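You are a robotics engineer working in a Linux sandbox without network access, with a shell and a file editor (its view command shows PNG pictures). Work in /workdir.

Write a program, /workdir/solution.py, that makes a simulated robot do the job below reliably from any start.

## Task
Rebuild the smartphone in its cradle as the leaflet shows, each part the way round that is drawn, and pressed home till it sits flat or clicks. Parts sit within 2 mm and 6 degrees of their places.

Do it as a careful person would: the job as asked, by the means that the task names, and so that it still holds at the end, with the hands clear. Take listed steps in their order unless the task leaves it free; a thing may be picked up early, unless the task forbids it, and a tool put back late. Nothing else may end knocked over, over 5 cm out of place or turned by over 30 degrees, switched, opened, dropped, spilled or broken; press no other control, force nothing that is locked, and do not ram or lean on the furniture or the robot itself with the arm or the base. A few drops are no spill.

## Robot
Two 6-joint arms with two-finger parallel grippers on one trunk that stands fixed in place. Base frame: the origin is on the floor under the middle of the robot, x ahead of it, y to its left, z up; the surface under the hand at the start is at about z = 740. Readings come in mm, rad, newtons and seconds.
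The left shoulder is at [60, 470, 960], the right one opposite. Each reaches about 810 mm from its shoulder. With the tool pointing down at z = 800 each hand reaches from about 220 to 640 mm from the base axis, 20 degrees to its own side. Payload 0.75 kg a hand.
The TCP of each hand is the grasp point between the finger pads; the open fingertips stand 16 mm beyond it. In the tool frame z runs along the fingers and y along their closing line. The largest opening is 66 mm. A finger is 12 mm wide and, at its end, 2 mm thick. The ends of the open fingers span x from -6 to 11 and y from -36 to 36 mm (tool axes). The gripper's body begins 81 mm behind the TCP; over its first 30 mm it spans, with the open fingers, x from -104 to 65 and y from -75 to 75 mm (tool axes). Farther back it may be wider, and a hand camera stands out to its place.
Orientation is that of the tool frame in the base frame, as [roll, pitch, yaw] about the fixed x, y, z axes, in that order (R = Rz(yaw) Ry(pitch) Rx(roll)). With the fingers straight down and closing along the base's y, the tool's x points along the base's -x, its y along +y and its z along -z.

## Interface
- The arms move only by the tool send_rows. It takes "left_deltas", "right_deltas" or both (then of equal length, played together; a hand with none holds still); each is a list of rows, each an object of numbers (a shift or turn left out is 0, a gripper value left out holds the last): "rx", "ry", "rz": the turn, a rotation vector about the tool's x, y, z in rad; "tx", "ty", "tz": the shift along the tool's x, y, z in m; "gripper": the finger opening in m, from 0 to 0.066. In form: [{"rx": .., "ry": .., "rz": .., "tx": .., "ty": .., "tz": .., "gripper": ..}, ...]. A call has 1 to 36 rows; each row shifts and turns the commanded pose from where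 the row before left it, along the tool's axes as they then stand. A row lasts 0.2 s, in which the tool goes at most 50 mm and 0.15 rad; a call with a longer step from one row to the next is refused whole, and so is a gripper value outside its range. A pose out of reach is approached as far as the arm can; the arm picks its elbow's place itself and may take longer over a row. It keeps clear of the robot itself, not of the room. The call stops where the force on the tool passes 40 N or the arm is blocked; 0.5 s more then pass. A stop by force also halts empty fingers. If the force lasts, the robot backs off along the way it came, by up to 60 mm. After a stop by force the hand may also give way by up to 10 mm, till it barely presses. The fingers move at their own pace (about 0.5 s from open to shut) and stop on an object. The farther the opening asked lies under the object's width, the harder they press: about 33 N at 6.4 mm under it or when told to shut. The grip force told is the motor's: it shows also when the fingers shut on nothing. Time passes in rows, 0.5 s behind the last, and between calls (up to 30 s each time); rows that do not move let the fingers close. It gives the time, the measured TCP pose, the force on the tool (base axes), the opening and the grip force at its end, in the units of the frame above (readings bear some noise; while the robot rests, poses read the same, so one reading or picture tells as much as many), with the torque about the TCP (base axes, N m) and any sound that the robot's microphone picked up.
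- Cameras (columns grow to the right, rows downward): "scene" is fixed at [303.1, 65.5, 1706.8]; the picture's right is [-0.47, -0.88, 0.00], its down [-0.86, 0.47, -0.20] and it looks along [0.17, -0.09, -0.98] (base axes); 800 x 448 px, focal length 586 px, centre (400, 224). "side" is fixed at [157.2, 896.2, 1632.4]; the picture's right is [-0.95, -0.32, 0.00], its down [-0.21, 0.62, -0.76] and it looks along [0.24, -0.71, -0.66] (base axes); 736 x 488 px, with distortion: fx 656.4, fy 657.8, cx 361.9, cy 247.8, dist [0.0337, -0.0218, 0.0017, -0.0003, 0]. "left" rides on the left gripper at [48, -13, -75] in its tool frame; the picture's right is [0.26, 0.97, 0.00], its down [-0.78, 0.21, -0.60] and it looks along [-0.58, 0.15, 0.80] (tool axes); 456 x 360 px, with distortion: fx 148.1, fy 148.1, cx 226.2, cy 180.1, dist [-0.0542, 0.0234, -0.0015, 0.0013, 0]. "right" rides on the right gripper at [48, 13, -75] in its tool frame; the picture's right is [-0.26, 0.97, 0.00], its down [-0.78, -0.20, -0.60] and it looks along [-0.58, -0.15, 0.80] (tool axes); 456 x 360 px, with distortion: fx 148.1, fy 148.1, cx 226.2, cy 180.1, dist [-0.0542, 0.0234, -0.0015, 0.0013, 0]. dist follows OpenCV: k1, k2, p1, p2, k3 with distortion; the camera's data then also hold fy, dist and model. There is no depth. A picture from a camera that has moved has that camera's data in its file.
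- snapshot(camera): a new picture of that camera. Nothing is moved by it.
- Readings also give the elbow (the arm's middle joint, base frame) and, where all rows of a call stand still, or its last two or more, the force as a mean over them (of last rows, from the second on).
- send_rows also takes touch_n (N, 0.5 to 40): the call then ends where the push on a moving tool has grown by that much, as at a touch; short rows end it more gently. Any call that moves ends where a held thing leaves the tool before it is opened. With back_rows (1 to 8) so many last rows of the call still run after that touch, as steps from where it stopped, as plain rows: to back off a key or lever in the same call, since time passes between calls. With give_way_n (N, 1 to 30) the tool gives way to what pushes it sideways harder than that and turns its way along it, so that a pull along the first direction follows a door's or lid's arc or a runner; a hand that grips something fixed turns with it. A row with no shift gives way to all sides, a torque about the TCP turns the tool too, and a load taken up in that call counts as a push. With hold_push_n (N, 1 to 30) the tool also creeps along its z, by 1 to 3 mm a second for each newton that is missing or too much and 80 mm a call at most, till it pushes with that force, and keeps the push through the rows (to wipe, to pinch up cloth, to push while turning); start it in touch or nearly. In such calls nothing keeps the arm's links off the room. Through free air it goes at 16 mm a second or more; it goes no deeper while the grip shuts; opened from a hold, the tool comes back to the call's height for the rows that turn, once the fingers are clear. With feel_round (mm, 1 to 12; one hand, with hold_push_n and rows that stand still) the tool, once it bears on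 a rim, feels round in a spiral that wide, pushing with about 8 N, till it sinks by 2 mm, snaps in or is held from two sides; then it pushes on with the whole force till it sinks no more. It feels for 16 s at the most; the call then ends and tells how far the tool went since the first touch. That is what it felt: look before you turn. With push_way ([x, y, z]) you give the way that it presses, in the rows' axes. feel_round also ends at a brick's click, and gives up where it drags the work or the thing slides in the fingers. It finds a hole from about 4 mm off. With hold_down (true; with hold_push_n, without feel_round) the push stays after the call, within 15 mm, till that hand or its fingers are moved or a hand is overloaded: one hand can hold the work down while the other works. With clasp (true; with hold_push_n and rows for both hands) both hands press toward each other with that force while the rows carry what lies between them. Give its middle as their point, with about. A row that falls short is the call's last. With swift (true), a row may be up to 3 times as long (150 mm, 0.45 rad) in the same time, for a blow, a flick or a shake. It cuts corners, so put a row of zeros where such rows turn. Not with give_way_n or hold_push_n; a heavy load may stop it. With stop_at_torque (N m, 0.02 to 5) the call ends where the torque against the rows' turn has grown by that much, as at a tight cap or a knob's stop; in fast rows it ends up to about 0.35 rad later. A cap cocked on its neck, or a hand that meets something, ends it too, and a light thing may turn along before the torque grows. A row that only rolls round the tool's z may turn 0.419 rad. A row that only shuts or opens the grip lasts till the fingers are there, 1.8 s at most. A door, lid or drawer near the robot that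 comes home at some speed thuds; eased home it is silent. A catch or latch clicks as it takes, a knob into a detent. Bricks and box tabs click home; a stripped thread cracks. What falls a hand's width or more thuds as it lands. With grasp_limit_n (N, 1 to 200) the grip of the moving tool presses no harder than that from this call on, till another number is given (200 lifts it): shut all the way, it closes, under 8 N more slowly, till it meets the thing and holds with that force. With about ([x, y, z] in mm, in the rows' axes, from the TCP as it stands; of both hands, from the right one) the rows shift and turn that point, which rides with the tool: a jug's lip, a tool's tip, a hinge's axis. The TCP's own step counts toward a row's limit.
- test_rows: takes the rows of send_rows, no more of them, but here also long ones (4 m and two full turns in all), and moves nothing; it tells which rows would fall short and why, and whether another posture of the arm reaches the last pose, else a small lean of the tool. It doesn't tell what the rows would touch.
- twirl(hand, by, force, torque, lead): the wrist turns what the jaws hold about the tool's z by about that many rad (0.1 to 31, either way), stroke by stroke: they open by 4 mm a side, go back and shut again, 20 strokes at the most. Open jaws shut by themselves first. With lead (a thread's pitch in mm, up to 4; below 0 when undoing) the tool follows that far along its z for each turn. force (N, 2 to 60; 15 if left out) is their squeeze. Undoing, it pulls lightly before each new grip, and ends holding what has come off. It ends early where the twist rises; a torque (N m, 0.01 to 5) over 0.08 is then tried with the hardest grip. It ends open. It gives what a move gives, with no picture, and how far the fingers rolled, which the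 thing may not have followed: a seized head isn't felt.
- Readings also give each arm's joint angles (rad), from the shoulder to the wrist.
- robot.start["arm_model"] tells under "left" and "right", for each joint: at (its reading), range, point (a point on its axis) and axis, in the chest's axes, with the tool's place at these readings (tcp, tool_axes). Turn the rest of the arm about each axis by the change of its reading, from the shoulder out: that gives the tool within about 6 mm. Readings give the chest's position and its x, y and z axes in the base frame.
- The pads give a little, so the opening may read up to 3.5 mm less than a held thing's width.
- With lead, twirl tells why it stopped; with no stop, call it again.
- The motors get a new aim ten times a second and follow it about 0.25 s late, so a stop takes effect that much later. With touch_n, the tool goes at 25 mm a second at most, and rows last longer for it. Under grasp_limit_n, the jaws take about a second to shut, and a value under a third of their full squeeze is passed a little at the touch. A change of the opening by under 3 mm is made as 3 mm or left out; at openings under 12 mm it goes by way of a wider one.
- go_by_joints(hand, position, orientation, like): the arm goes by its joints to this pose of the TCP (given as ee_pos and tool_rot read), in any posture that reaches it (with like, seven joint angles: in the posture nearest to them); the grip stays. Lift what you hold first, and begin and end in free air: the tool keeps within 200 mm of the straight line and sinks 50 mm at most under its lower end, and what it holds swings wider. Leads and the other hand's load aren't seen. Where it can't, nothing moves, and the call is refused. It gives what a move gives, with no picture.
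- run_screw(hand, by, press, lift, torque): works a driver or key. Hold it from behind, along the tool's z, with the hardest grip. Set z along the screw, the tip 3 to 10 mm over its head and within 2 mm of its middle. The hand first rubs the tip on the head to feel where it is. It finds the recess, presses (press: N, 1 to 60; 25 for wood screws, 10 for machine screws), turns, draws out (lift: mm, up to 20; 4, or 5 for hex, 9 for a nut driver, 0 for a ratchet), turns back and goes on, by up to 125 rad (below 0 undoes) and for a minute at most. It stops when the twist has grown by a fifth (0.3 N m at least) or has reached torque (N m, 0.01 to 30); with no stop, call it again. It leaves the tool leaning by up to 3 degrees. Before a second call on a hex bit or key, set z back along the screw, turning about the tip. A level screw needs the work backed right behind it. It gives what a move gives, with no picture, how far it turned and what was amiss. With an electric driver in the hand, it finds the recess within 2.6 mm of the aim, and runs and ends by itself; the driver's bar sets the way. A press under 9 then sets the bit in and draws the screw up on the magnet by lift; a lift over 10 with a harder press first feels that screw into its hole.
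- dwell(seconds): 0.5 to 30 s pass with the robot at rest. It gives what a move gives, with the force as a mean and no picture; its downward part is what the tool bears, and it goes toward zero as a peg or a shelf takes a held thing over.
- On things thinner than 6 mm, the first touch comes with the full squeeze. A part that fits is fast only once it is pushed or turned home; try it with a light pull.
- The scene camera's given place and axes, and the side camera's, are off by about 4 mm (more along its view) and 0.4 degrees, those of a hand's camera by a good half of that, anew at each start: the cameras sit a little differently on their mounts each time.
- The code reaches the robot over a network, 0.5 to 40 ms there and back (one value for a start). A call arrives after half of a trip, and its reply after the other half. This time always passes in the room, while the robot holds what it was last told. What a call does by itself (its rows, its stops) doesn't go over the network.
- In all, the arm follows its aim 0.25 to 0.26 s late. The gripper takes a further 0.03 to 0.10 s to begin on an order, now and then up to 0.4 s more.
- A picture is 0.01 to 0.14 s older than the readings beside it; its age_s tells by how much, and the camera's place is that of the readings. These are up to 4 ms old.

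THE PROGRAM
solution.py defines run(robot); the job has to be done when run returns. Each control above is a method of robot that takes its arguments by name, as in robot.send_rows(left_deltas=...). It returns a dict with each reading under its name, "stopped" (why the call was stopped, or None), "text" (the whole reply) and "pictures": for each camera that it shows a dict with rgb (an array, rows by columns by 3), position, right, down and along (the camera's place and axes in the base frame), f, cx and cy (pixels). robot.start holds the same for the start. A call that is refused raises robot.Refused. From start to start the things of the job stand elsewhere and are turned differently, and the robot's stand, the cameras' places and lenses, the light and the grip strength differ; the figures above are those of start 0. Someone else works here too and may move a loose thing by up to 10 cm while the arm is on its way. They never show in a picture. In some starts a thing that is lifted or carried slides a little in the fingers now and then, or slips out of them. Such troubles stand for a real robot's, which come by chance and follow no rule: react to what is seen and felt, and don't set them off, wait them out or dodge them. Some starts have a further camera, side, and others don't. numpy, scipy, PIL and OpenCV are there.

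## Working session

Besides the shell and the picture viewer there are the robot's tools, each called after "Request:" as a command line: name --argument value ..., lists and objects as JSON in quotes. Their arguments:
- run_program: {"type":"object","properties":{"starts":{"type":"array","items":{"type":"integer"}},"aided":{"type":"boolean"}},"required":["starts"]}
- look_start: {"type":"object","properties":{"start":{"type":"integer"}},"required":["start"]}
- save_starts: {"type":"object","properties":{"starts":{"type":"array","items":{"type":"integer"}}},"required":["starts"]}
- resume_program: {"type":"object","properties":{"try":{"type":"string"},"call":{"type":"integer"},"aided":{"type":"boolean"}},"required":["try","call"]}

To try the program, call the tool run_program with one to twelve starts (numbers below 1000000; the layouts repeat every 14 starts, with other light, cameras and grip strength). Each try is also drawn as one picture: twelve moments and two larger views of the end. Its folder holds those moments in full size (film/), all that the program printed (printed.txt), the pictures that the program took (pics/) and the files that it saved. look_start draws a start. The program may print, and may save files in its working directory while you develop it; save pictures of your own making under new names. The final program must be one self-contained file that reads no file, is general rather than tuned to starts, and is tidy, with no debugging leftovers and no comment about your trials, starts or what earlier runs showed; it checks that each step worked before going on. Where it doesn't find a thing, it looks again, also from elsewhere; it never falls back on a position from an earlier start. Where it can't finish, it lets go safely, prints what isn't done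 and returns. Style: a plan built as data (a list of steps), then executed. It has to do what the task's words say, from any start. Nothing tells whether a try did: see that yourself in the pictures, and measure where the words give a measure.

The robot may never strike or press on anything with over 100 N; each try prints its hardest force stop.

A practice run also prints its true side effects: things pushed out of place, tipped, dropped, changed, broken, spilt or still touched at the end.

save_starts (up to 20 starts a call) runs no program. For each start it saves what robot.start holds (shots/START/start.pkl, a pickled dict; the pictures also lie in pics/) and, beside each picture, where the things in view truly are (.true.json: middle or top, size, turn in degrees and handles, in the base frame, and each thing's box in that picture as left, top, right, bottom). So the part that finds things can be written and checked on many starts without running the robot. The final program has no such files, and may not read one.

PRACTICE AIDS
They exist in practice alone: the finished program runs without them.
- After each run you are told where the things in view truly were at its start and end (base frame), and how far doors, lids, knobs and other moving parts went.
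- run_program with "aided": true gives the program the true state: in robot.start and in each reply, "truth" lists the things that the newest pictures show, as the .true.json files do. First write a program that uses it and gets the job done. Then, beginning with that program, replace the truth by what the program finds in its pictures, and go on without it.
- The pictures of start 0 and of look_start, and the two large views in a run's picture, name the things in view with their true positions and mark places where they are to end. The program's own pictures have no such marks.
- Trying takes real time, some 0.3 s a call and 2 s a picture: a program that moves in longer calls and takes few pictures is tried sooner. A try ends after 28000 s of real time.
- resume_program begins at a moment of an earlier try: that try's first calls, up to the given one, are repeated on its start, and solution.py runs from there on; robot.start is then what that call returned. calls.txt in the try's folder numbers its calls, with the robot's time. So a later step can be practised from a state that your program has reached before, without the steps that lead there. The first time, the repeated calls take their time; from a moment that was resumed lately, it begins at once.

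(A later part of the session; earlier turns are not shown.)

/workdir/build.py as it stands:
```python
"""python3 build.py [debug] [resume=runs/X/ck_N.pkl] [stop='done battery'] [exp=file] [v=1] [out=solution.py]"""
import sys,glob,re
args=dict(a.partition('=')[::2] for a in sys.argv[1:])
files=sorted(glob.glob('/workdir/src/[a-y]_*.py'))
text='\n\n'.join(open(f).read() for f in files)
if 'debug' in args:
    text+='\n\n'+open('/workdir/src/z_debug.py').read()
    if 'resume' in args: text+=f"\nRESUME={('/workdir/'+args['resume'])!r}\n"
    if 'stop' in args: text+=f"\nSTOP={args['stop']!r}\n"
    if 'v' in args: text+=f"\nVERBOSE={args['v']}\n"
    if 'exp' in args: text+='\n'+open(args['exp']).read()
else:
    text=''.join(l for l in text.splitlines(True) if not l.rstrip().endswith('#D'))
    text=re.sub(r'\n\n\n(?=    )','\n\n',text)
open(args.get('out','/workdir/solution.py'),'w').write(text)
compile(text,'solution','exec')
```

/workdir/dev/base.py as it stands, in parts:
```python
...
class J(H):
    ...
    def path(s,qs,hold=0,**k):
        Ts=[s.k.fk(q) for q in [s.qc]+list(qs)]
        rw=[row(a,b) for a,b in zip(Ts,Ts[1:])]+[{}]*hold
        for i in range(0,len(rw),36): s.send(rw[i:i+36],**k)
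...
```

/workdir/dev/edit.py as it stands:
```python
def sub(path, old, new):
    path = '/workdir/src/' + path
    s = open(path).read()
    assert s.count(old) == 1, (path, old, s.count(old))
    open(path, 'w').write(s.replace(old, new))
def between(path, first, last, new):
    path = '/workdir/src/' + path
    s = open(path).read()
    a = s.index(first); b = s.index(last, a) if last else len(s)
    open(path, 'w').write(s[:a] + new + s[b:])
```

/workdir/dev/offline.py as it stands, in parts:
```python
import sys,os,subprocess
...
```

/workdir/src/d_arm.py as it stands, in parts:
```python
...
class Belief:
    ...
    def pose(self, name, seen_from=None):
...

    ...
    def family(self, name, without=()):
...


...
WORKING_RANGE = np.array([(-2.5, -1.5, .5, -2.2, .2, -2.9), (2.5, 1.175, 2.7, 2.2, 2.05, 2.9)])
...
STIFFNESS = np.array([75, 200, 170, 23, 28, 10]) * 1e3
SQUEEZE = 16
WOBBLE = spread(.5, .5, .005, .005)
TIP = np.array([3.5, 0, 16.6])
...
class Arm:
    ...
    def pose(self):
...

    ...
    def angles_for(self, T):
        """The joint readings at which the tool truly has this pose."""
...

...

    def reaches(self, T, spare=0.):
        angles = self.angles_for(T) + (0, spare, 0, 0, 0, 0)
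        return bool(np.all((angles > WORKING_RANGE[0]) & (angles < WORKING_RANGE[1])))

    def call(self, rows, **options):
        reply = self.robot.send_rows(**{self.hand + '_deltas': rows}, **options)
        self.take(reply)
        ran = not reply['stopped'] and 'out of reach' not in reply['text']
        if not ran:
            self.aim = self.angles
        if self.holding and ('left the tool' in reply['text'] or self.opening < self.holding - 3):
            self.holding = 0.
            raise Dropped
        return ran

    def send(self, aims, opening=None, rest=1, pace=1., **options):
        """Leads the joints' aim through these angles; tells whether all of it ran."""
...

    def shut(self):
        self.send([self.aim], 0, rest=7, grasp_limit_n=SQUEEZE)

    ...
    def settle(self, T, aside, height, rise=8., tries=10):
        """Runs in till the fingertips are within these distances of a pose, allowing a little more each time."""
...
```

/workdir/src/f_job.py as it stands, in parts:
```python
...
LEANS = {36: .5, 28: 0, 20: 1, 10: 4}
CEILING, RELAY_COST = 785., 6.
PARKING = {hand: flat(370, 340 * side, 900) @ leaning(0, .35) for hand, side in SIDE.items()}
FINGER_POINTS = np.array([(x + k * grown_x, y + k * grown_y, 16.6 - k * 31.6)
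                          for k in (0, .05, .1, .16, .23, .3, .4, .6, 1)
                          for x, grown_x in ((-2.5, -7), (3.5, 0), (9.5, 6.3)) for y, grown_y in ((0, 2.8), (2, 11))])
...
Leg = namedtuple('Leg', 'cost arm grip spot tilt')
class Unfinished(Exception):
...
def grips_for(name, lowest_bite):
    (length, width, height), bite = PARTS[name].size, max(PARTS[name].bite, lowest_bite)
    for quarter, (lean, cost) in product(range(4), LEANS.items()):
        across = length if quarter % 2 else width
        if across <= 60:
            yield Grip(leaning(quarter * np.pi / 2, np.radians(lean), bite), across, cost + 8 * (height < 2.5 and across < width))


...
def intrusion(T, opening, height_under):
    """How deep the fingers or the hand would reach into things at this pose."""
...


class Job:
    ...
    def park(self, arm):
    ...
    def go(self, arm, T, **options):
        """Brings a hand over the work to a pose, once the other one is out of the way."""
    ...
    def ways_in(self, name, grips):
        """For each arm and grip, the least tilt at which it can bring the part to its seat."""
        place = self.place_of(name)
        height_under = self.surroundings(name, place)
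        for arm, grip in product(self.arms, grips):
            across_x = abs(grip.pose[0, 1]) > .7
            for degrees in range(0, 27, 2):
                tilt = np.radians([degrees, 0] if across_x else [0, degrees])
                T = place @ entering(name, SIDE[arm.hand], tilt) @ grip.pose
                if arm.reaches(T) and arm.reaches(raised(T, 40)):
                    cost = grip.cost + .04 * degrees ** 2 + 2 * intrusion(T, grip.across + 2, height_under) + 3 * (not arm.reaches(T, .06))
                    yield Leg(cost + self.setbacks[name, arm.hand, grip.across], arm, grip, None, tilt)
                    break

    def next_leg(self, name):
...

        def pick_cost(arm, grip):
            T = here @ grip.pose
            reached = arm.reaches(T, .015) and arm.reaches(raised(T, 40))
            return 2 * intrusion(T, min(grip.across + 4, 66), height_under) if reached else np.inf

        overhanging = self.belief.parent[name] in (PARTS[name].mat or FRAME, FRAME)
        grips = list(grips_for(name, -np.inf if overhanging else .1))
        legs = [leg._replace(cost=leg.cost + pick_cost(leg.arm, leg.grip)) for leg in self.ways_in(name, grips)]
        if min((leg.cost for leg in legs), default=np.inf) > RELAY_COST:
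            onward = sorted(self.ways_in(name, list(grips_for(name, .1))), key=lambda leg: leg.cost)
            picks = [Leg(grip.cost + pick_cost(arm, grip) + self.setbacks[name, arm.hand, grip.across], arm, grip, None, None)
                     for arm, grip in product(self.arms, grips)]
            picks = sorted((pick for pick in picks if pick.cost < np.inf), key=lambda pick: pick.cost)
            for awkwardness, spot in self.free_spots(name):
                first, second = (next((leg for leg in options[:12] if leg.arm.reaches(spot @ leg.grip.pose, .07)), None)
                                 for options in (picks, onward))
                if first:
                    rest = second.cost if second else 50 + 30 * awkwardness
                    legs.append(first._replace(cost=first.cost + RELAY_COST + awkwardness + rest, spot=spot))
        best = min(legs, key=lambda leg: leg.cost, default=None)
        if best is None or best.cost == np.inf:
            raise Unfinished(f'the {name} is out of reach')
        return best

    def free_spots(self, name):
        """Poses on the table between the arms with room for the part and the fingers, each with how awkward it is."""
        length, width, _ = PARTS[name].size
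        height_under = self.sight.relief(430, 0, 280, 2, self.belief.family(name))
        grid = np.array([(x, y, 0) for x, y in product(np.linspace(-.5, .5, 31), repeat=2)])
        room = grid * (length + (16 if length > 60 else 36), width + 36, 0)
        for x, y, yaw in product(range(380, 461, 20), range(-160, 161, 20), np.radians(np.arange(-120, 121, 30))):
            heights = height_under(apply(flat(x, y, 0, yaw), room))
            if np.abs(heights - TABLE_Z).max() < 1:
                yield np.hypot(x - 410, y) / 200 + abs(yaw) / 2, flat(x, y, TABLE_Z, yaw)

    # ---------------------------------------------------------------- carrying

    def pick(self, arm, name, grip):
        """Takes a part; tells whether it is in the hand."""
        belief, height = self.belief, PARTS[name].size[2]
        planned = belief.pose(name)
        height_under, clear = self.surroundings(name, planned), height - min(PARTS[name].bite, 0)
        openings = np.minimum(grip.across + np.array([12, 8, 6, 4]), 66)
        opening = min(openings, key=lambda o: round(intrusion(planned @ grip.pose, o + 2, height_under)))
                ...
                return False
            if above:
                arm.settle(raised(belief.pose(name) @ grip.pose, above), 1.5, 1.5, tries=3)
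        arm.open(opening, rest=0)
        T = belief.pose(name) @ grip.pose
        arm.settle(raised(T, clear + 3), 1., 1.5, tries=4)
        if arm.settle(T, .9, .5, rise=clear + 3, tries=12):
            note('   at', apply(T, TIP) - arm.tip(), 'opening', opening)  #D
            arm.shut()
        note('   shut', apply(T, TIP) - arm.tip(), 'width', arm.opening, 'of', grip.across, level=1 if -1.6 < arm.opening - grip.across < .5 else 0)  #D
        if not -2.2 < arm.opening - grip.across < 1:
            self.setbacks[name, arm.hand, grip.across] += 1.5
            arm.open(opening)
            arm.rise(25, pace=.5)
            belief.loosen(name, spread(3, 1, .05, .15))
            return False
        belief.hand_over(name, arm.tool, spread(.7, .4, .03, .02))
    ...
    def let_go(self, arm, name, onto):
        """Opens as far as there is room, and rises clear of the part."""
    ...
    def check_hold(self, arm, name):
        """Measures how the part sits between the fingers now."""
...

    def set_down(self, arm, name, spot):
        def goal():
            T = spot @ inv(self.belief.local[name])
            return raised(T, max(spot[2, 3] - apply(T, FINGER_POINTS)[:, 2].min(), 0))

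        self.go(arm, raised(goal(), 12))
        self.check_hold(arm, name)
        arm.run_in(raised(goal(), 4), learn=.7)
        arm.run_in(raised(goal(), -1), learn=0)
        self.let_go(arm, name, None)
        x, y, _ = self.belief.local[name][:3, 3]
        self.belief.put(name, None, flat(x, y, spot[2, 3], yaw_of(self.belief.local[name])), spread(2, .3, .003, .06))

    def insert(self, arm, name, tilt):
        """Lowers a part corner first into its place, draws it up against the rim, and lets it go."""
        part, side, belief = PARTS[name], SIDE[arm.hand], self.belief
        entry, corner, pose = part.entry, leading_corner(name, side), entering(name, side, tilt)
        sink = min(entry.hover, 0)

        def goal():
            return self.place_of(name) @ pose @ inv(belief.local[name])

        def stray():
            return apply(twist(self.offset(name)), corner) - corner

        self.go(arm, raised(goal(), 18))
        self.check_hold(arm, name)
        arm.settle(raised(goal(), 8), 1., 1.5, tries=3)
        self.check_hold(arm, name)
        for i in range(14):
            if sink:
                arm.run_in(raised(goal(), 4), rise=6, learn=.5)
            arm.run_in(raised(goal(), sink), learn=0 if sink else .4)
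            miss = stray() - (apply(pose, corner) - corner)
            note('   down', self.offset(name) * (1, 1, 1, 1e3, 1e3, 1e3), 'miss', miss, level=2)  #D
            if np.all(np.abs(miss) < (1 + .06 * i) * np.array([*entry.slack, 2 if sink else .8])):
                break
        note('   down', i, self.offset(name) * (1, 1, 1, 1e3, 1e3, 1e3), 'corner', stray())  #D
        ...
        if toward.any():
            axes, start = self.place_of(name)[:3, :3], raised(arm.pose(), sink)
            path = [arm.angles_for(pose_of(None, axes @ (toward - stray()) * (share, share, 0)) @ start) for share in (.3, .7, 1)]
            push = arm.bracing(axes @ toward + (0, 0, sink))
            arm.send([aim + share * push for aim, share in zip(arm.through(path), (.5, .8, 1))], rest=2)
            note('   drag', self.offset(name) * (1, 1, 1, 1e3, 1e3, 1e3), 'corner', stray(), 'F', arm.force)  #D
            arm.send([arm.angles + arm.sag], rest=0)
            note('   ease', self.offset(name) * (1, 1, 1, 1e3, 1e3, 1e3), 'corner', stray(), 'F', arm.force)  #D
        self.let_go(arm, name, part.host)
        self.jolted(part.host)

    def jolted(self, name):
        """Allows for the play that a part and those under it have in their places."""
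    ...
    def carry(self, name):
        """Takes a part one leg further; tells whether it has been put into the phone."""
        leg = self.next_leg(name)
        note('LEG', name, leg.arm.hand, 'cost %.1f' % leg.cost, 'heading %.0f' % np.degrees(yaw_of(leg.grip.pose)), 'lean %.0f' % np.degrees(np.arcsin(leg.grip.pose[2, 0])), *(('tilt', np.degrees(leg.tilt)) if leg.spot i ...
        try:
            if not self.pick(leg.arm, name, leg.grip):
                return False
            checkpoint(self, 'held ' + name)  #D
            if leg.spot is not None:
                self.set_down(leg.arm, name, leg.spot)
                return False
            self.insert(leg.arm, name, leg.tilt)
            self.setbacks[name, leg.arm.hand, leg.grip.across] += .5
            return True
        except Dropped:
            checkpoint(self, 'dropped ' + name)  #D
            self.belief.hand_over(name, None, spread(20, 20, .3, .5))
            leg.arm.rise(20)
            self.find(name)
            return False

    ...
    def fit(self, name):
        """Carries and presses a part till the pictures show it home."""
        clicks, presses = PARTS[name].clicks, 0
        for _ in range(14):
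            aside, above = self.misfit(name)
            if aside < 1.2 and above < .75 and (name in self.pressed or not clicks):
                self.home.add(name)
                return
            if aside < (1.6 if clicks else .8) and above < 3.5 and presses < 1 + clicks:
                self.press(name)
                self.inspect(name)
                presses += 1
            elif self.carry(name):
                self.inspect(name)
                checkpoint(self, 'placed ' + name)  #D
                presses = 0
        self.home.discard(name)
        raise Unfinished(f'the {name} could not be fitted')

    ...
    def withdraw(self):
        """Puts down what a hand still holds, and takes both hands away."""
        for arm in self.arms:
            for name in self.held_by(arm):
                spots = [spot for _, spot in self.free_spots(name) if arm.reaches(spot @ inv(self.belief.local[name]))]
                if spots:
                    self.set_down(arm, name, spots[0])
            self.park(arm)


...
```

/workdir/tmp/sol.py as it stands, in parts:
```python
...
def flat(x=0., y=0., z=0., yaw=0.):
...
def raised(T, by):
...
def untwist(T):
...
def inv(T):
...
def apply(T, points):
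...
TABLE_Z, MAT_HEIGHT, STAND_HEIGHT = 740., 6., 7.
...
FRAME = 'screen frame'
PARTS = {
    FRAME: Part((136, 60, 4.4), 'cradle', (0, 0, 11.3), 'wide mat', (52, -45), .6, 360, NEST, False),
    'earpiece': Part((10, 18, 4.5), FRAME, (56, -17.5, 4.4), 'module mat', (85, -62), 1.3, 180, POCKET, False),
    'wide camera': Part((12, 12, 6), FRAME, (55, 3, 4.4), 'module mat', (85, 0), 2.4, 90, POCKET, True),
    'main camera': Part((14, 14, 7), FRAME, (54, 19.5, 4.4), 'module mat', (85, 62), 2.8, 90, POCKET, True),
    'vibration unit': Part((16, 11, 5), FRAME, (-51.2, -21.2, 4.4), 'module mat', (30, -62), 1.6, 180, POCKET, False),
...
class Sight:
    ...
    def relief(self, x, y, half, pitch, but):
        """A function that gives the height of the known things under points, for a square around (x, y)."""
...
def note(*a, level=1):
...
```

```bash
cd /workdir && python3 - <<'E'
import sys; sys.path.insert(0,'dev')
from edit import *
between('d_arm.py', "    def reaches(self", "    def call(", '''    def reaches(self, T, spare=0.):
        angles = self.angles_for(T)
        return bool(np.all((angles > WORKING_RANGE[0] + spare) & (angles < WORKING_RANGE[1] - spare)))

    def works_at(self, T, spare=0.):
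        """Tells whether the hand can come down onto a pose from above."""
        return self.reaches(T, spare) and self.reaches(raised(T, 40), spare)

''')
sub('d_arm.py', "    def shut(self):\n        self.send([self.aim], 0, rest=7, grasp_limit_n=SQUEEZE)", "    def shut(self, force):\n        self.send([self.aim], 0, rest=7, grasp_limit_n=force)")
sub('d_arm.py', "SQUEEZE = 16\n", "")
sub('f_job.py', "            arm.shut()", "            arm.shut(16 if height < THIN else 30)")
sub('f_job.py', "8 * (height < 2.5 and", "8 * (height < THIN and")
sub('f_job.py', "CEILING, RELAY_COST = 785., 6.", "CEILING, THIN, RELAY_COST = 785., 2.9, 6.")
sub('f_job.py', "if arm.reaches(T) and arm.reaches(raised(T, 40)):", "if arm.works_at(T):")
between('f_job.py', "        def pick_cost(", "    # ---------------------------------------------------------------- carrying", '''        def pick_cost(arm, grip):
            T = here @ grip.pose
            return 2 * intrusion(T, min(grip.across + 4, 66), height_under) if arm.works_at(T, .015) else np.inf

        def by_cost(legs):
            return sorted((leg for leg in legs if leg.cost < np.inf), key=lambda leg: leg.cost)

        overhanging = self.belief.parent[name] in (PARTS[name].mat or FRAME, FRAME)
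        grips = list(grips_for(name, -np.inf if overhanging else .1))
        legs = by_cost(leg._replace(cost=leg.cost + pick_cost(leg.arm, leg.grip)) for leg in self.ways_in(name, grips))
        picks = by_cost(Leg(grip.cost + pick_cost(arm, grip) + self.setbacks[name, arm.hand, grip.across] + RELAY_COST, arm, grip, None, None)
                        for arm, grip in product(self.arms, grips))
        onward = by_cost(self.ways_in(name, list(grips_for(name, .1))))
        for awkwardness, spot in self.free_spots(name) if picks and onward else ():
            if legs and legs[0].cost < picks[0].cost + onward[0].cost + awkwardness + .5:
                break
            first, second = (next((leg for leg in options[:12] if leg.arm.works_at(spot @ leg.grip.pose, .08)), None)
                             for options in (picks, onward))
            if first:
                rest = second.cost if second else 50 + 30 * awkwardness
                legs = by_cost(legs + [first._replace(cost=first.cost + awkwardness + rest, spot=spot)])
        if not legs:
            raise Unfinished(f'the {name} is out of reach')
        return legs[0]

    def free_spots(self, name):
        """Poses on the table between the arms with room for the part and the fingers, the least awkward first."""
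        length, width, _ = PARTS[name].size
        height_under = self.sight.relief(430, 0, 280, 2, self.belief.family(name))
        grid = np.array([(x, y, 0) for x, y in product(np.linspace(-.5, .5, 31), repeat=2)])
        room = grid * (length + (14 if length > 60 else 36), width + 30, 0)
        places = product(range(360, 441, 20), range(-160, 161, 20), np.radians(np.arange(-120, 121, 15)))
        for awkwardness, x, y, yaw in sorted((np.hypot(x - 400, y) / 200 + abs(yaw) / 2, x, y, yaw) for x, y, yaw in places):
            if height_under(apply(flat(x, y, 0, yaw), room)).max() < TABLE_Z + 1:
                yield awkwardness, flat(x, y, TABLE_Z, yaw)

''')
between('f_job.py', "    def set_down(", "        self.go(arm, raised(goal(), 12))", '''    def set_down(self, arm, name, spot=None):
        """Lays a part on the table, at a given spot or else at the first that the hand reaches."""
        def goal():
            T = spot @ inv(self.belief.local[name])
            return raised(T, max(spot[2, 3] - apply(T, FINGER_POINTS)[:, 2].min(), 0))

        if spot is None:
            spots = (spot for _, spot in self.free_spots(name) if arm.works_at(spot @ inv(self.belief.local[name])))
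            spot = next(spots, self.belief.pose(name))
''')
sub('f_job.py', """        self.go(arm, raised(goal(), 18))
        self.check_hold(arm, name)
        arm.settle(raised(goal(), 8), 1., 1.5, tries=3)
        self.check_hold(arm, name)
""", """        for above in (18, 8):
            self.go(arm, raised(goal(), above))
            if not self.check_hold(arm, name) or not arm.reaches(goal(), -.02) or np.abs(untwist(inv(held) @ belief.local[name])[3:]).max() > .2:
                note('SHIFTED', name, untwist(inv(held) @ belief.local[name]), level=0)  #D
                self.set_down(arm, name)
                return False
        arm.settle(raised(goal(), 6), 1., 1.5, tries=3)
""")
sub('f_job.py', "        sink = min(entry.hover, 0)\n", "        sink, held = min(entry.hover, 0), belief.local[name]\n")
sub('f_job.py', "        self.let_go(arm, name, part.host)\n        self.jolted(part.host)\n", "        self.let_go(arm, name, part.host)\n        self.jolted(part.host)\n        return True\n")
sub('f_job.py', '''draws it up against the rim, and lets it go."""''', '''draws it up against the rim, and lets it go.

        A part that has turned too far in the fingers is laid on the table instead, and False is returned."""''')
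sub('f_job.py', """            self.insert(leg.arm, name, leg.tilt)
            self.setbacks[name, leg.arm.hand, leg.grip.across] += .5
            return True
""", """            self.setbacks[name, leg.arm.hand, leg.grip.across] += .5
            return self.insert(leg.arm, name, leg.tilt)
""")
between('f_job.py', "                spots = [spot for _", "            self.park(arm)", "                self.set_down(arm, name)\n")
sub('f_job.py', "if aside < 1.2 and above < .75 and", "if aside < 1.2 and above < (2 if name == FRAME else 1.) and")
E
python3 tmp/plan.py 0 2 3 4 5 8 10 13 | sed 's/| eaear.*babat/ ... /; s/| macam.*babat/ ... /'; python3 build.py debug v=0
```

```text
S0 y=45 back yaw 95 | scfra l0/28 t0 c0  ...  l0/28 t0 c0 | bocov r180/28>l0/36 t0 c0 | spcov r0/36 t4 c6 | bacov r0/28>[380.0, 0.0, 0.0]l0/28 t0 c0 4s
S2 y=-53 back yaw -3 | scfra l0/28>[380.0, -40.0, 0.0]r0/28 t0 c0 | macam r0/36 t0 c4 | wicam r0/36 t0 c0  ...  l0/28>r0/28 t0 c0 | bocov r0/36 t0 c2 | spcov r0/28 t0 c2 | bacov l0/28>[380.0, -40.0, 0.0]r0/28 t0 c0 3s
S3 y=45 back yaw 170 | scfra l0/28 t0 c0  ...  l0/28 t0 c0 | bocov r0/28>l0/36 t0 c0 | spcov r0/36 t4 c6 | bacov l0/10 t8 c10 4s
S4 y=-10 back yaw 154 | scfra l0/36 t4 c4 | wicam r0/36 t12 c9 | macam r0/28>l0/36 t12 c9  ...  l0/36 t0 c4 | bocov r0/36 t6 c7 | spcov r0/28 t0 c2 | bacov l0/20>[380.0, 0.0, 0.0]r0/28 t0 c0 2s
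S5 y=-47 back yaw 211 | scfra l0/28>[380.0, 0.0, 0.0]r0/28 t0 c0 | macam r0/36 t0 c4 | wicam r0/36 t0 c0  ...  l0/28>r0/28 t0 c0 | bocov r0/36 t0 c2 | spcov r0/36 t0 c2 | bacov l180/28>[380.0, 20.0, 0.5]r0/28 t0 c0 2s
S8 y=-47 back yaw 143 | scfra l0/28>[380.0, 0.0, 0.0]r0/28 t0 c0 | macam r0/36 t0 c4 | wicam r0/36 t0 c0  ...  l0/28>r0/28 t0 c0 | bocov r0/36 t0 c2 | spcov r0/28 t0 c2 | bacov l180/28>[360.0, 0.0, 0.5]r0/28 t0 c0 2s
S10 y=45 back yaw -14 | scfra l0/28 t0 c0  ...  l0/28 t0 c0 | bocov l0/36 t0 c2 | spcov r0/36 t4 c6 | bacov l180/28>[360.0, 60.0, 0.0]l0/28 t0 c0 2s
S13 y=45 back yaw 127 | scfra l0/28 t0 c0  ...  l-90/28 t0 c0 | bocov r0/28>l0/36 t0 c0 | spcov r0/36 t4 c6 | bacov l180/28>[360.0, 60.0, 0.0]l0/28 t0 c0 3s
```

Request:
run_program --starts '[14]' --aided true

```text
start 14: the program ran to its end; ended at 1313 s after 855 calls; force stops 0; side effects: none; picture: runs/029_start14/film.png
truly, at the start (base frame, mm): screen frame middle [553.0, 212.0, 756.0], turned -92.0 degrees; earpiece middle [559.0, -226.0, 755.0], turned -86.0 degrees; loudspeaker middle [496.0, -106.0, 756.0], turned -86.0 degrees; vibration unit middle [504.0, -230.0, 756.0], turned -86.0 degrees; main board middle [416.0, 217.0, 755.0], turned -92.0 degrees; flat battery pack middle [420.0, 307.0, 756.0], turned -92.0 degrees; main camera middle [551.0, -102.0, 756.0], turned -86.0 degrees; wide camera middle [555.0, -164.0, 756.0], turned -86.0 degrees; charging socket block middle [500.0, -168.0, 756.0], turned -86.0 degrees; chip shield middle [443.0, -137.0, 754.0], turned -86.0 degrees; card reader middle [447.0, -207.0, 754.0], turned -86.0 degrees; board cover middle [385.0, -131.0, 754.0], turned -86.0 degrees; speaker cover middle [391.0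, -220.0, 754.0], turned -86.0 degrees; back cover middle [399.0, 62.0, 744.0], turned 5.0 degrees; module mat middle [470.0, -170.0, 746.0], turned -86.0 degrees; wide plug middle [355.0, -458.0, 744.0], turned -90.0 degrees
truly, at the end (base frame, mm): screen frame middle [540.0, 45.0, 761.0], turned -90.0 degrees; earpiece middle [596.0, 27.0, 764.0], turned -90.0 degrees; loudspeaker middle [488.0, 60.0, 765.0], turned -89.0 degrees; vibration unit middle [489.0, 24.0, 765.0], turned -90.0 degrees; main board middle [572.0, 45.0, 764.0], turned -90.0 degrees; flat battery pack middle [529.0, 45.0, 765.0], turned -90.0 degrees; main camera middle [594.0, 65.0, 766.0], turned -90.0 degrees; wide camera middle [595.0, 48.0, 765.0], turned -88.0 degrees; charging socket block middle [488.0, 39.0, 765.0], turned -90.0 degrees; chip shield middle [572.0, 56.0, 766.0], turned -90.0 degrees; card reader middle [572.0, 31.0, 766.0], turned -88.0 degrees; board cover middle [572.0, 45.0, 768.0], turned -89.0 degrees; speaker cover middle [488.0, 45.0, 768.0], turned -89.0 degrees; back cover middle [540.0, 45.0, 766.0], turned -90.0 degrees; wide plug middle [355.0, -458.0, 744.0], turned -90.0 degrees; wide parts mat middle [503.0, 259.0, 746.0], turned -92.0 degrees
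 -0.31   0.56   6.15 -28.9    1.87] misfit [0.34 0.9 ]
CK 590 done chip shield t=887 truth [572.0, 57.0, 766.0] yaw -90.0 tilt 0 [764.0, 767.0]
  INSPECT main board 3 [  0.1    0.19  -0.86 -18.94  19.9   -6.81] misfit [ 0.39 -0.12]
LEG battery left cost 0.0 heading 0 lean 28 tilt [0. 0.]
  INSPECT battery 3 [-0.22  0.01  0.38  1.7  17.81  0.77] misfit [0.24 0.92]
CK 630 placed battery t=945 truth [528.0, 45.0, 765.0] yaw -90.0 tilt 0 [762.0, 767.0]
CK 630 done battery t=945 truth [528.0, 45.0, 765.0] yaw -90.0 tilt 0 [762.0, 767.0]
  INSPECT vibration unit 3 [-0.28 -0.01  0.09  5.57  1.61 11.32] misfit [0.36 0.13]
  INSPECT loudspeaker 3 [ -0.48  -0.09   0.33   1.96  20.77 -13.21] misfit [0.66 0.54]
LEG board cover right cost 7.5 heading 180 lean 28 to [400.   -60.    -1.31]
LEG board cover left cost 0.5 heading 0 lean 36 tilt [0. 0.]
  INSPECT board cover 3 [ 0.26 -0.07  0.57 -2.22  3.74 -6.96] misfit [0.48 0.68]
CK 691 placed board cover t=1059 truth [571.0, 46.0, 770.0] yaw -90.0 tilt 0 [769.0, 770.0]
  PRESSED board cover 16 True
  INSPECT board cover 3 [ 0.26 -0.13 -0.33 -8.    0.46 23.91] misfit [ 1.   -0.11]
CK 706 done board cover t=1080 truth [572.0, 45.0, 768.0] yaw -89.0 tilt 0 [768.0, 769.0]
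LEG speaker cover right cost 6.4 heading 0 lean 36 tilt [0. 4.]
  INSPECT speaker cover 3 [ -0.01   0.28   1.07 -12.37  64.     4.7 ] misfit [0.36 1.98]
CK 743 placed speaker cover t=1139 truth [489.0, 46.0, 770.0] yaw -90.0 tilt 0 [769.0, 770.0]
  PRESSED speaker cover 16 True
  INSPECT speaker cover 3 [ -0.37  -0.19   0.2  -12.19  42.54  11.52] misfit [0.75 0.92]
CK 757 done speaker cover t=1159 truth [488.0, 45.0, 768.0] yaw -89.0 tilt 0 [768.0, 769.0]
  INSPECT earpiece 3 [  0.46  -0.3   -0.67  -1.28 -58.56  -0.65] misfit [ 0.56 -0.37]
  INSPECT battery 3 [-0.17 -0.18  0.26 -5.31  1.71 -1.  ] misfit [0.28 0.45]
LEG back cover right cost 6.1 heading 0 lean 28 to [380.   0.   0.]
LEG back cover left cost 0.0 heading 0 lean 28 tilt [0. 0.]
  INSPECT back cover 3 [ 1.44 -0.13 -0.76 -8.46 13.2  -0.83] misfit [1.47 0.39]
CK 819 placed back cover t=1262 truth [540.0, 45.0, 768.0] yaw -90.0 tilt 0 [763.0, 772.0]
  PRESSED back cover 16 True
  INSPECT back cover 3 [ 1.17  0.03 -1.53 -0.95 13.16  1.93] misfit [ 1.24 -0.61]
  PRESSED back cover 27 False
  INSPECT back cover 3 [ 0.89  0.04 -1.71 -2.74  9.38  2.56] misfit [ 0.99 -0.99]
CK 854 done back cover t=1310 truth [540.0, 45.0, 766.0] yaw -90.0 tilt 0 [762.0, 771.0]
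FINISHED
END calls 855 pictures 189 cpu 99
```

View /workdir/runs/029_start14/film.png

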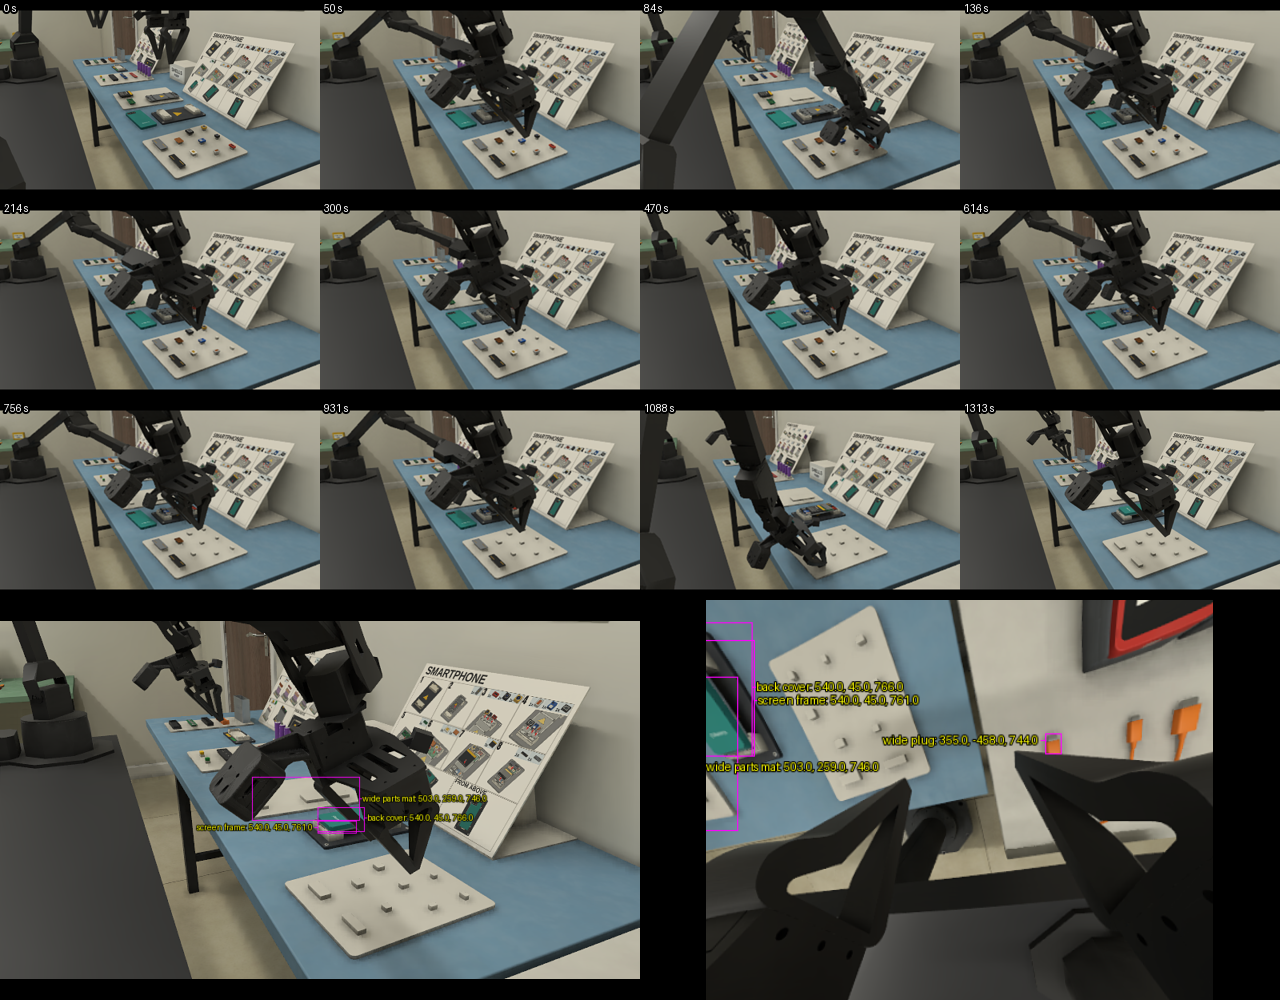

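```bash
cd /workdir; cp -r src tmp/src_029; head -62 runs/029_start14/printed.txt | cut -c1-125
```

```text
FOUND back cover [409.14  68.35 740.7    0.54   0.42  96.88]
CK 12 survey t=28 truth [503.0, 259.0, 746.0] yaw -92.0 tilt 0 [740.0, 753.0]
LEG screen frame left cost 0.0 heading 0 lean 28 tilt [0. 0.]
  INSPECT screen frame 3 [ -0.35   0.1    0.47  -1.89 -10.93   0.86] misfit [0.41 1.27]
CK 38 placed screen frame t=66 truth [540.0, 45.0, 761.0] yaw -90.0 tilt 0 [758.0, 765.0]
CK 38 done screen frame t=66 truth [540.0, 45.0, 761.0] yaw -90.0 tilt 0 [758.0, 765.0]
LEG earpiece right cost 12.3 heading 0 lean 28 to [400. -40.   0.]
LEG earpiece right cost 12.3 heading 0 lean 28 to [400. -40.   0.]
LEG earpiece left cost 6.1 heading 0 lean 36 tilt [0. 8.]
  INSPECT earpiece 3 [  0.07   0.43  -0.29  21.74 -17.77  -7.57] misfit [ 0.49 -0.01]
CK 95 placed earpiece t=151 truth [595.0, 28.0, 764.0] yaw -91.0 tilt 0 [762.0, 767.0]
CK 95 done earpiece t=151 truth [595.0, 28.0, 764.0] yaw -91.0 tilt 0 [762.0, 767.0]
LEG wide camera right cost 6.7 heading 0 lean 28 to [400. -40.   0.]
LEG wide camera left cost 0.5 heading 0 lean 36 tilt [0. 0.]
  INSPECT wide camera 3 [  0.8   -0.33   0.8   -3.66 -24.35   8.47] misfit [0.94 0.97]
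CK 144 placed wide camera t=226 truth [595.0, 48.0, 766.0] yaw -87.0 tilt 0 [763.0, 769.0]
  PRESSED wide camera 6 True
  INSPECT wide camera 3 [  0.59  -0.03  -0.24   3.68 -33.59  -0.28] misfit [ 0.59 -0.01]
CK 157 done wide camera t=245 truth [595.0, 48.0, 765.0] yaw -88.0 tilt 0 [762.0, 768.0]
LEG main camera right cost 6.2 heading 0 lean 28 to [400. -40.   0.]
LEG main camera left cost 0.0 heading 0 lean 28 tilt [0. 0.]
  INSPECT main camera 3 [  1.99   2.2    0.41  -0.65  -7.3  -11.98] misfit [3.09 0.46]
CK 204 placed main camera t=315 truth [596.0, 67.0, 767.0] yaw -126.0 tilt 11 [762.0, 771.0]
LEG main camera left cost 1.0 heading 0 lean 36 tilt [0. 0.]
  INSPECT main camera 3 [  0.08  -0.09   0.55  -5.45 -10.49 -43.17] misfit [0.55 0.66]
CK 235 placed main camera t=356 truth [594.0, 64.0, 767.0] yaw -94.0 tilt 0 [763.0, 770.0]
  PRESSED main camera 11 True
  INSPECT main camera 3 [  0.25  -0.1   -0.64 -40.22  -6.41 -16.64] misfit [ 0.43 -0.31]
CK 248 done main camera t=373 truth [594.0, 65.0, 766.0] yaw -90.0 tilt 0 [762.0, 769.0]
  INSPECT earpiece 3 [ 0.21  0.02 -0.34  5.24 -1.62 -7.19] misfit [ 0.28 -0.29]
LEG vibration unit right cost 0.0 heading 0 lean 28 tilt [0. 0.]
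  INSPECT vibration unit 3 [  0.26  -0.21  -0.25  -5.8  -12.41  -3.76] misfit [ 0.37 -0.12]
CK 283 placed vibration unit t=421 truth [488.0, 24.0, 765.0] yaw -91.0 tilt 0 [762.0, 767.0]
CK 283 done vibration unit t=421 truth [488.0, 24.0, 765.0] yaw -91.0 tilt 0 [762.0, 767.0]
LEG charging socket right cost 0.0 heading 90 lean 28 tilt [0. 0.]
  INSPECT charging socket 3 [ -0.49  -0.23   1.56 -29.91  15.27 -15.08] misfit [0.7 1.9]
CK 316 placed charging socket t=479 truth [488.0, 39.0, 766.0] yaw -91.0 tilt 0 [763.0, 769.0]
  PRESSED charging socket 11 True
  INSPECT charging socket 3 [ -0.2   -0.18   0.46 -35.23   8.35  -5.01] misfit [0.33 0.78]
CK 329 done charging socket t=497 truth [488.0, 39.0, 765.0] yaw -90.0 tilt 0 [762.0, 767.0]
LEG loudspeaker right cost 0.5 heading 90 lean 36 tilt [0. 0.]
  INSPECT loudspeaker 3 [ -0.36  -0.14   0.2  -10.09  16.71   7.04] misfit [0.48 0.46]
CK 363 placed loudspeaker t=558 truth [488.0, 60.0, 765.0] yaw -90.0 tilt 0 [762.0, 767.0]
CK 363 done loudspeaker t=558 truth [488.0, 60.0, 765.0] yaw -90.0 tilt 0 [762.0, 767.0]
  INSPECT vibration unit 3 [-0.25 -0.15  0.    2.44 13.3   6.61] misfit [0.35 0.12]
  INSPECT loudspeaker 3 [-0.3  -0.21  0.14 -7.1   6.47 -5.55] misfit [0.44 0.28]
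LEG main board left cost 0.5 heading 0 lean 36 tilt [0. 0.]
  INSPECT main board 3 [ -0.15  -0.95   0.5  -29.91  11.4  -14.91] misfit [1.24 1.43]
CK 400 placed main board t=611 truth [571.0, 44.0, 765.0] yaw -91.0 tilt 2 [762.0, 768.0]
LEG main board left cost 1.5 heading 0 lean 36 tilt [0. 0.]
  INSPECT main board 3 [ -0.7    0.02   0.33 -22.31  50.62 -37.31] misfit [1.75 1.55]
CK 427 placed main board t=647 truth [570.0, 45.0, 765.0] yaw -92.0 tilt 3 [762.0, 768.0]
LEG main board left cost 1.9 heading 0 lean 36 tilt [0. 0.]
  INSPECT main board 3 [ 0.45  0.25 -0.64 -6.21 11.76  0.55] misfit [ 0.54 -0.33]
CK 457 placed main board t=688 truth [572.0, 46.0, 764.0] yaw -90.0 tilt 0 [762.0, 766.0]
CK 457 done main board t=688 truth [572.0, 46.0, 764.0] yaw -90.0 tilt 0 [762.0, 766.0]
LEG card reader right cost 9.7 heading 0 lean 28 to [400. -40.   0.]
LEG card reader left cost 3.5 heading 0 lean 36 tilt [0. 0.]
  INSPECT card reader 3 [-0.39  0.5   1.54 18.3  12.72 38.99] misfit [1.05 1.79]
CK 511 placed card reader t=770 truth [571.0, 32.0, 767.0] yaw -87.0 tilt 0 [766.0, 769.0]
  PRESSED card reader 6 True
  INSPECT card reader 3 [-0.13  0.16  0.46 -3.96 19.69 39.58] misfit [0.64 0.62]
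```

```bash
cd /workdir && python3 build.py debug v=-1; sed -n '/CK 157/,/CK 235/p' runs/029_start14/trace.txt | grep -vE "^   run|picture|see . (cradle|screen|module)" | cut -c1-140 | sed -n '10,48p'
```

```text
   see r main camera     like 0.92 sup 0.80 shift [-0.18 -0.21 -0.38] [-14.   1. -14.] chi 0.6 blur 0.55
   OFFSET main camera [-198.51 -105.46   -9.38  -11.39    6.56  -21.7 ]
   room 10
LEG main camera left cost 0.0 heading 0 lean 28 tilt [0. 0.]
   see l main camera     like 0.96 sup 0.84 shift [-0.32 -0.77 -0.09] [-0. -0. -3.] chi 0.4 blur 0.57
   OFFSET main camera [-203.24 -103.36  -21.29   -1.42    6.9     0.87]
   see l main camera     like 0.95 sup 0.84 shift [-0.05 -0.07 -0.03] [-0. -0.  7.] chi 0.5 blur 0.55
   OFFSET main camera [-203.26 -103.38  -21.31   -1.39    6.85    7.97]
   at [-0.28 -0.59  0.26] opening 26
   shut [-0.63 -0.59  0.6 ] width 13.0 of 14
CK 187 held main camera t=294 truth [391.0, -38.0, 768.0] yaw -89.0 tilt 0 [765.0, 772.0]
   see l main camera     like 0.87 sup 0.73 shift [-0.12 -0.03 -0.1 ] [ 6. -6. 13.] chi 0.3 blur 0.55
   OFFSET main camera [ -0.38  -0.89  16.13 -76.21 -80.92  17.44]
   see l main camera     like 0.87 sup 0.76 shift [ 0.15  0.09 -0.08] [ 11. -16.  18.] chi 0.4 blur 0.55
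   OFFSET main camera [  1.42  -1.98   8.88 -65.19 -93.62  15.42]
   down [  1.24  -0.91   0.11 -83.56 -85.21  -0.81] miss [-0.3   0.64 -1.07]
   down 0 [  1.24  -0.91   0.11 -83.56 -85.21  -0.81] corner [ 1.3  -0.96 -1.07]
   drag [ -0.67   0.73   0.2  -90.31 -94.14  -0.93] corner [-0.61  0.68 -1.09] F [ 17.3 -14.3  -4.4]
   ease [ -0.24  -0.23   0.57 -92.25 -97.96  -4.05] corner [-0.15 -0.27 -0.76] F [ 8.2 -6.1 -0.9]
   room 7
   see l main camera     like 0.74 sup 0.52 shift [1.79 2.01 0.07] [-22.  19.  -9.] chi 1.9 blur 0.55
   see l main camera     like 0.75 sup 0.52 shift [0.08 0.1  0.39] [ 12. -12.   1.] chi 0.5 blur 0.55
   see l main camera     like 0.74 sup 0.57 shift [ 0.15  0.06 -0.01] [  9. -15.  -4.] chi 0.4 blur 0.56
  INSPECT main camera 3 [  1.99   2.2    0.41  -0.65  -7.3  -11.98] misfit [3.09 0.46]
CK 204 placed main camera t=315 truth [596.0, 67.0, 767.0] yaw -126.0 tilt 11 [762.0, 771.0]
LEG main camera left cost 1.0 heading 0 lean 36 tilt [0. 0.]
   see l main camera     like 0.74 sup 0.48 shift [ 0.03  0.01 -0.03] [ 0. -0. -0.] chi 0.1 blur 0.55
   OFFSET main camera [  2.01   2.21   0.38  -0.63  -7.7  -12.34]
   see l main camera     like 0.72 sup 0.50 shift [ 0.05 -0.01 -0.04] [ 2. -1. -2.] chi 0.2 blur 0.55
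   OFFSET main camera [  2.05   2.21   0.35   1.02  -8.81 -14.24]
   at [-0.4  -0.75  0.53] opening 22
   shut [-0.07 -0.3   0.73] width 13.0 of 14
CK 218 held main camera t=336 truth [597.0, 68.0, 791.0] yaw -89.0 tilt 17 [786.0, 797.0]
   see l main camera     like 0.78 sup 0.55 shift [ 0.36 -0.46 -0.06] [ 10.   1. -29.] chi 0.7 blur 0.55
   OFFSET main camera [  1.34  -1.98  18.98 -70.12 -76.26 -29.34]
   see l main camera     like 0.78 sup 0.60 shift [ 0.14 -0.13 -0.06] [ -2.  -7. -10.] chi 0.3 blur 0.55
   OFFSET main camera [  0.44  -1.65   8.21 -81.94 -82.3   -6.42]
   down [  1.47  -1.96   0.22 -80.22 -80.15   0.85] miss [-0.09 -0.41 -0.9 ]
   down 0 [  1.47  -1.96   0.22 -80.22 -80.15   0.85] corner [ 1.51 -2.01 -0.9 ]
```

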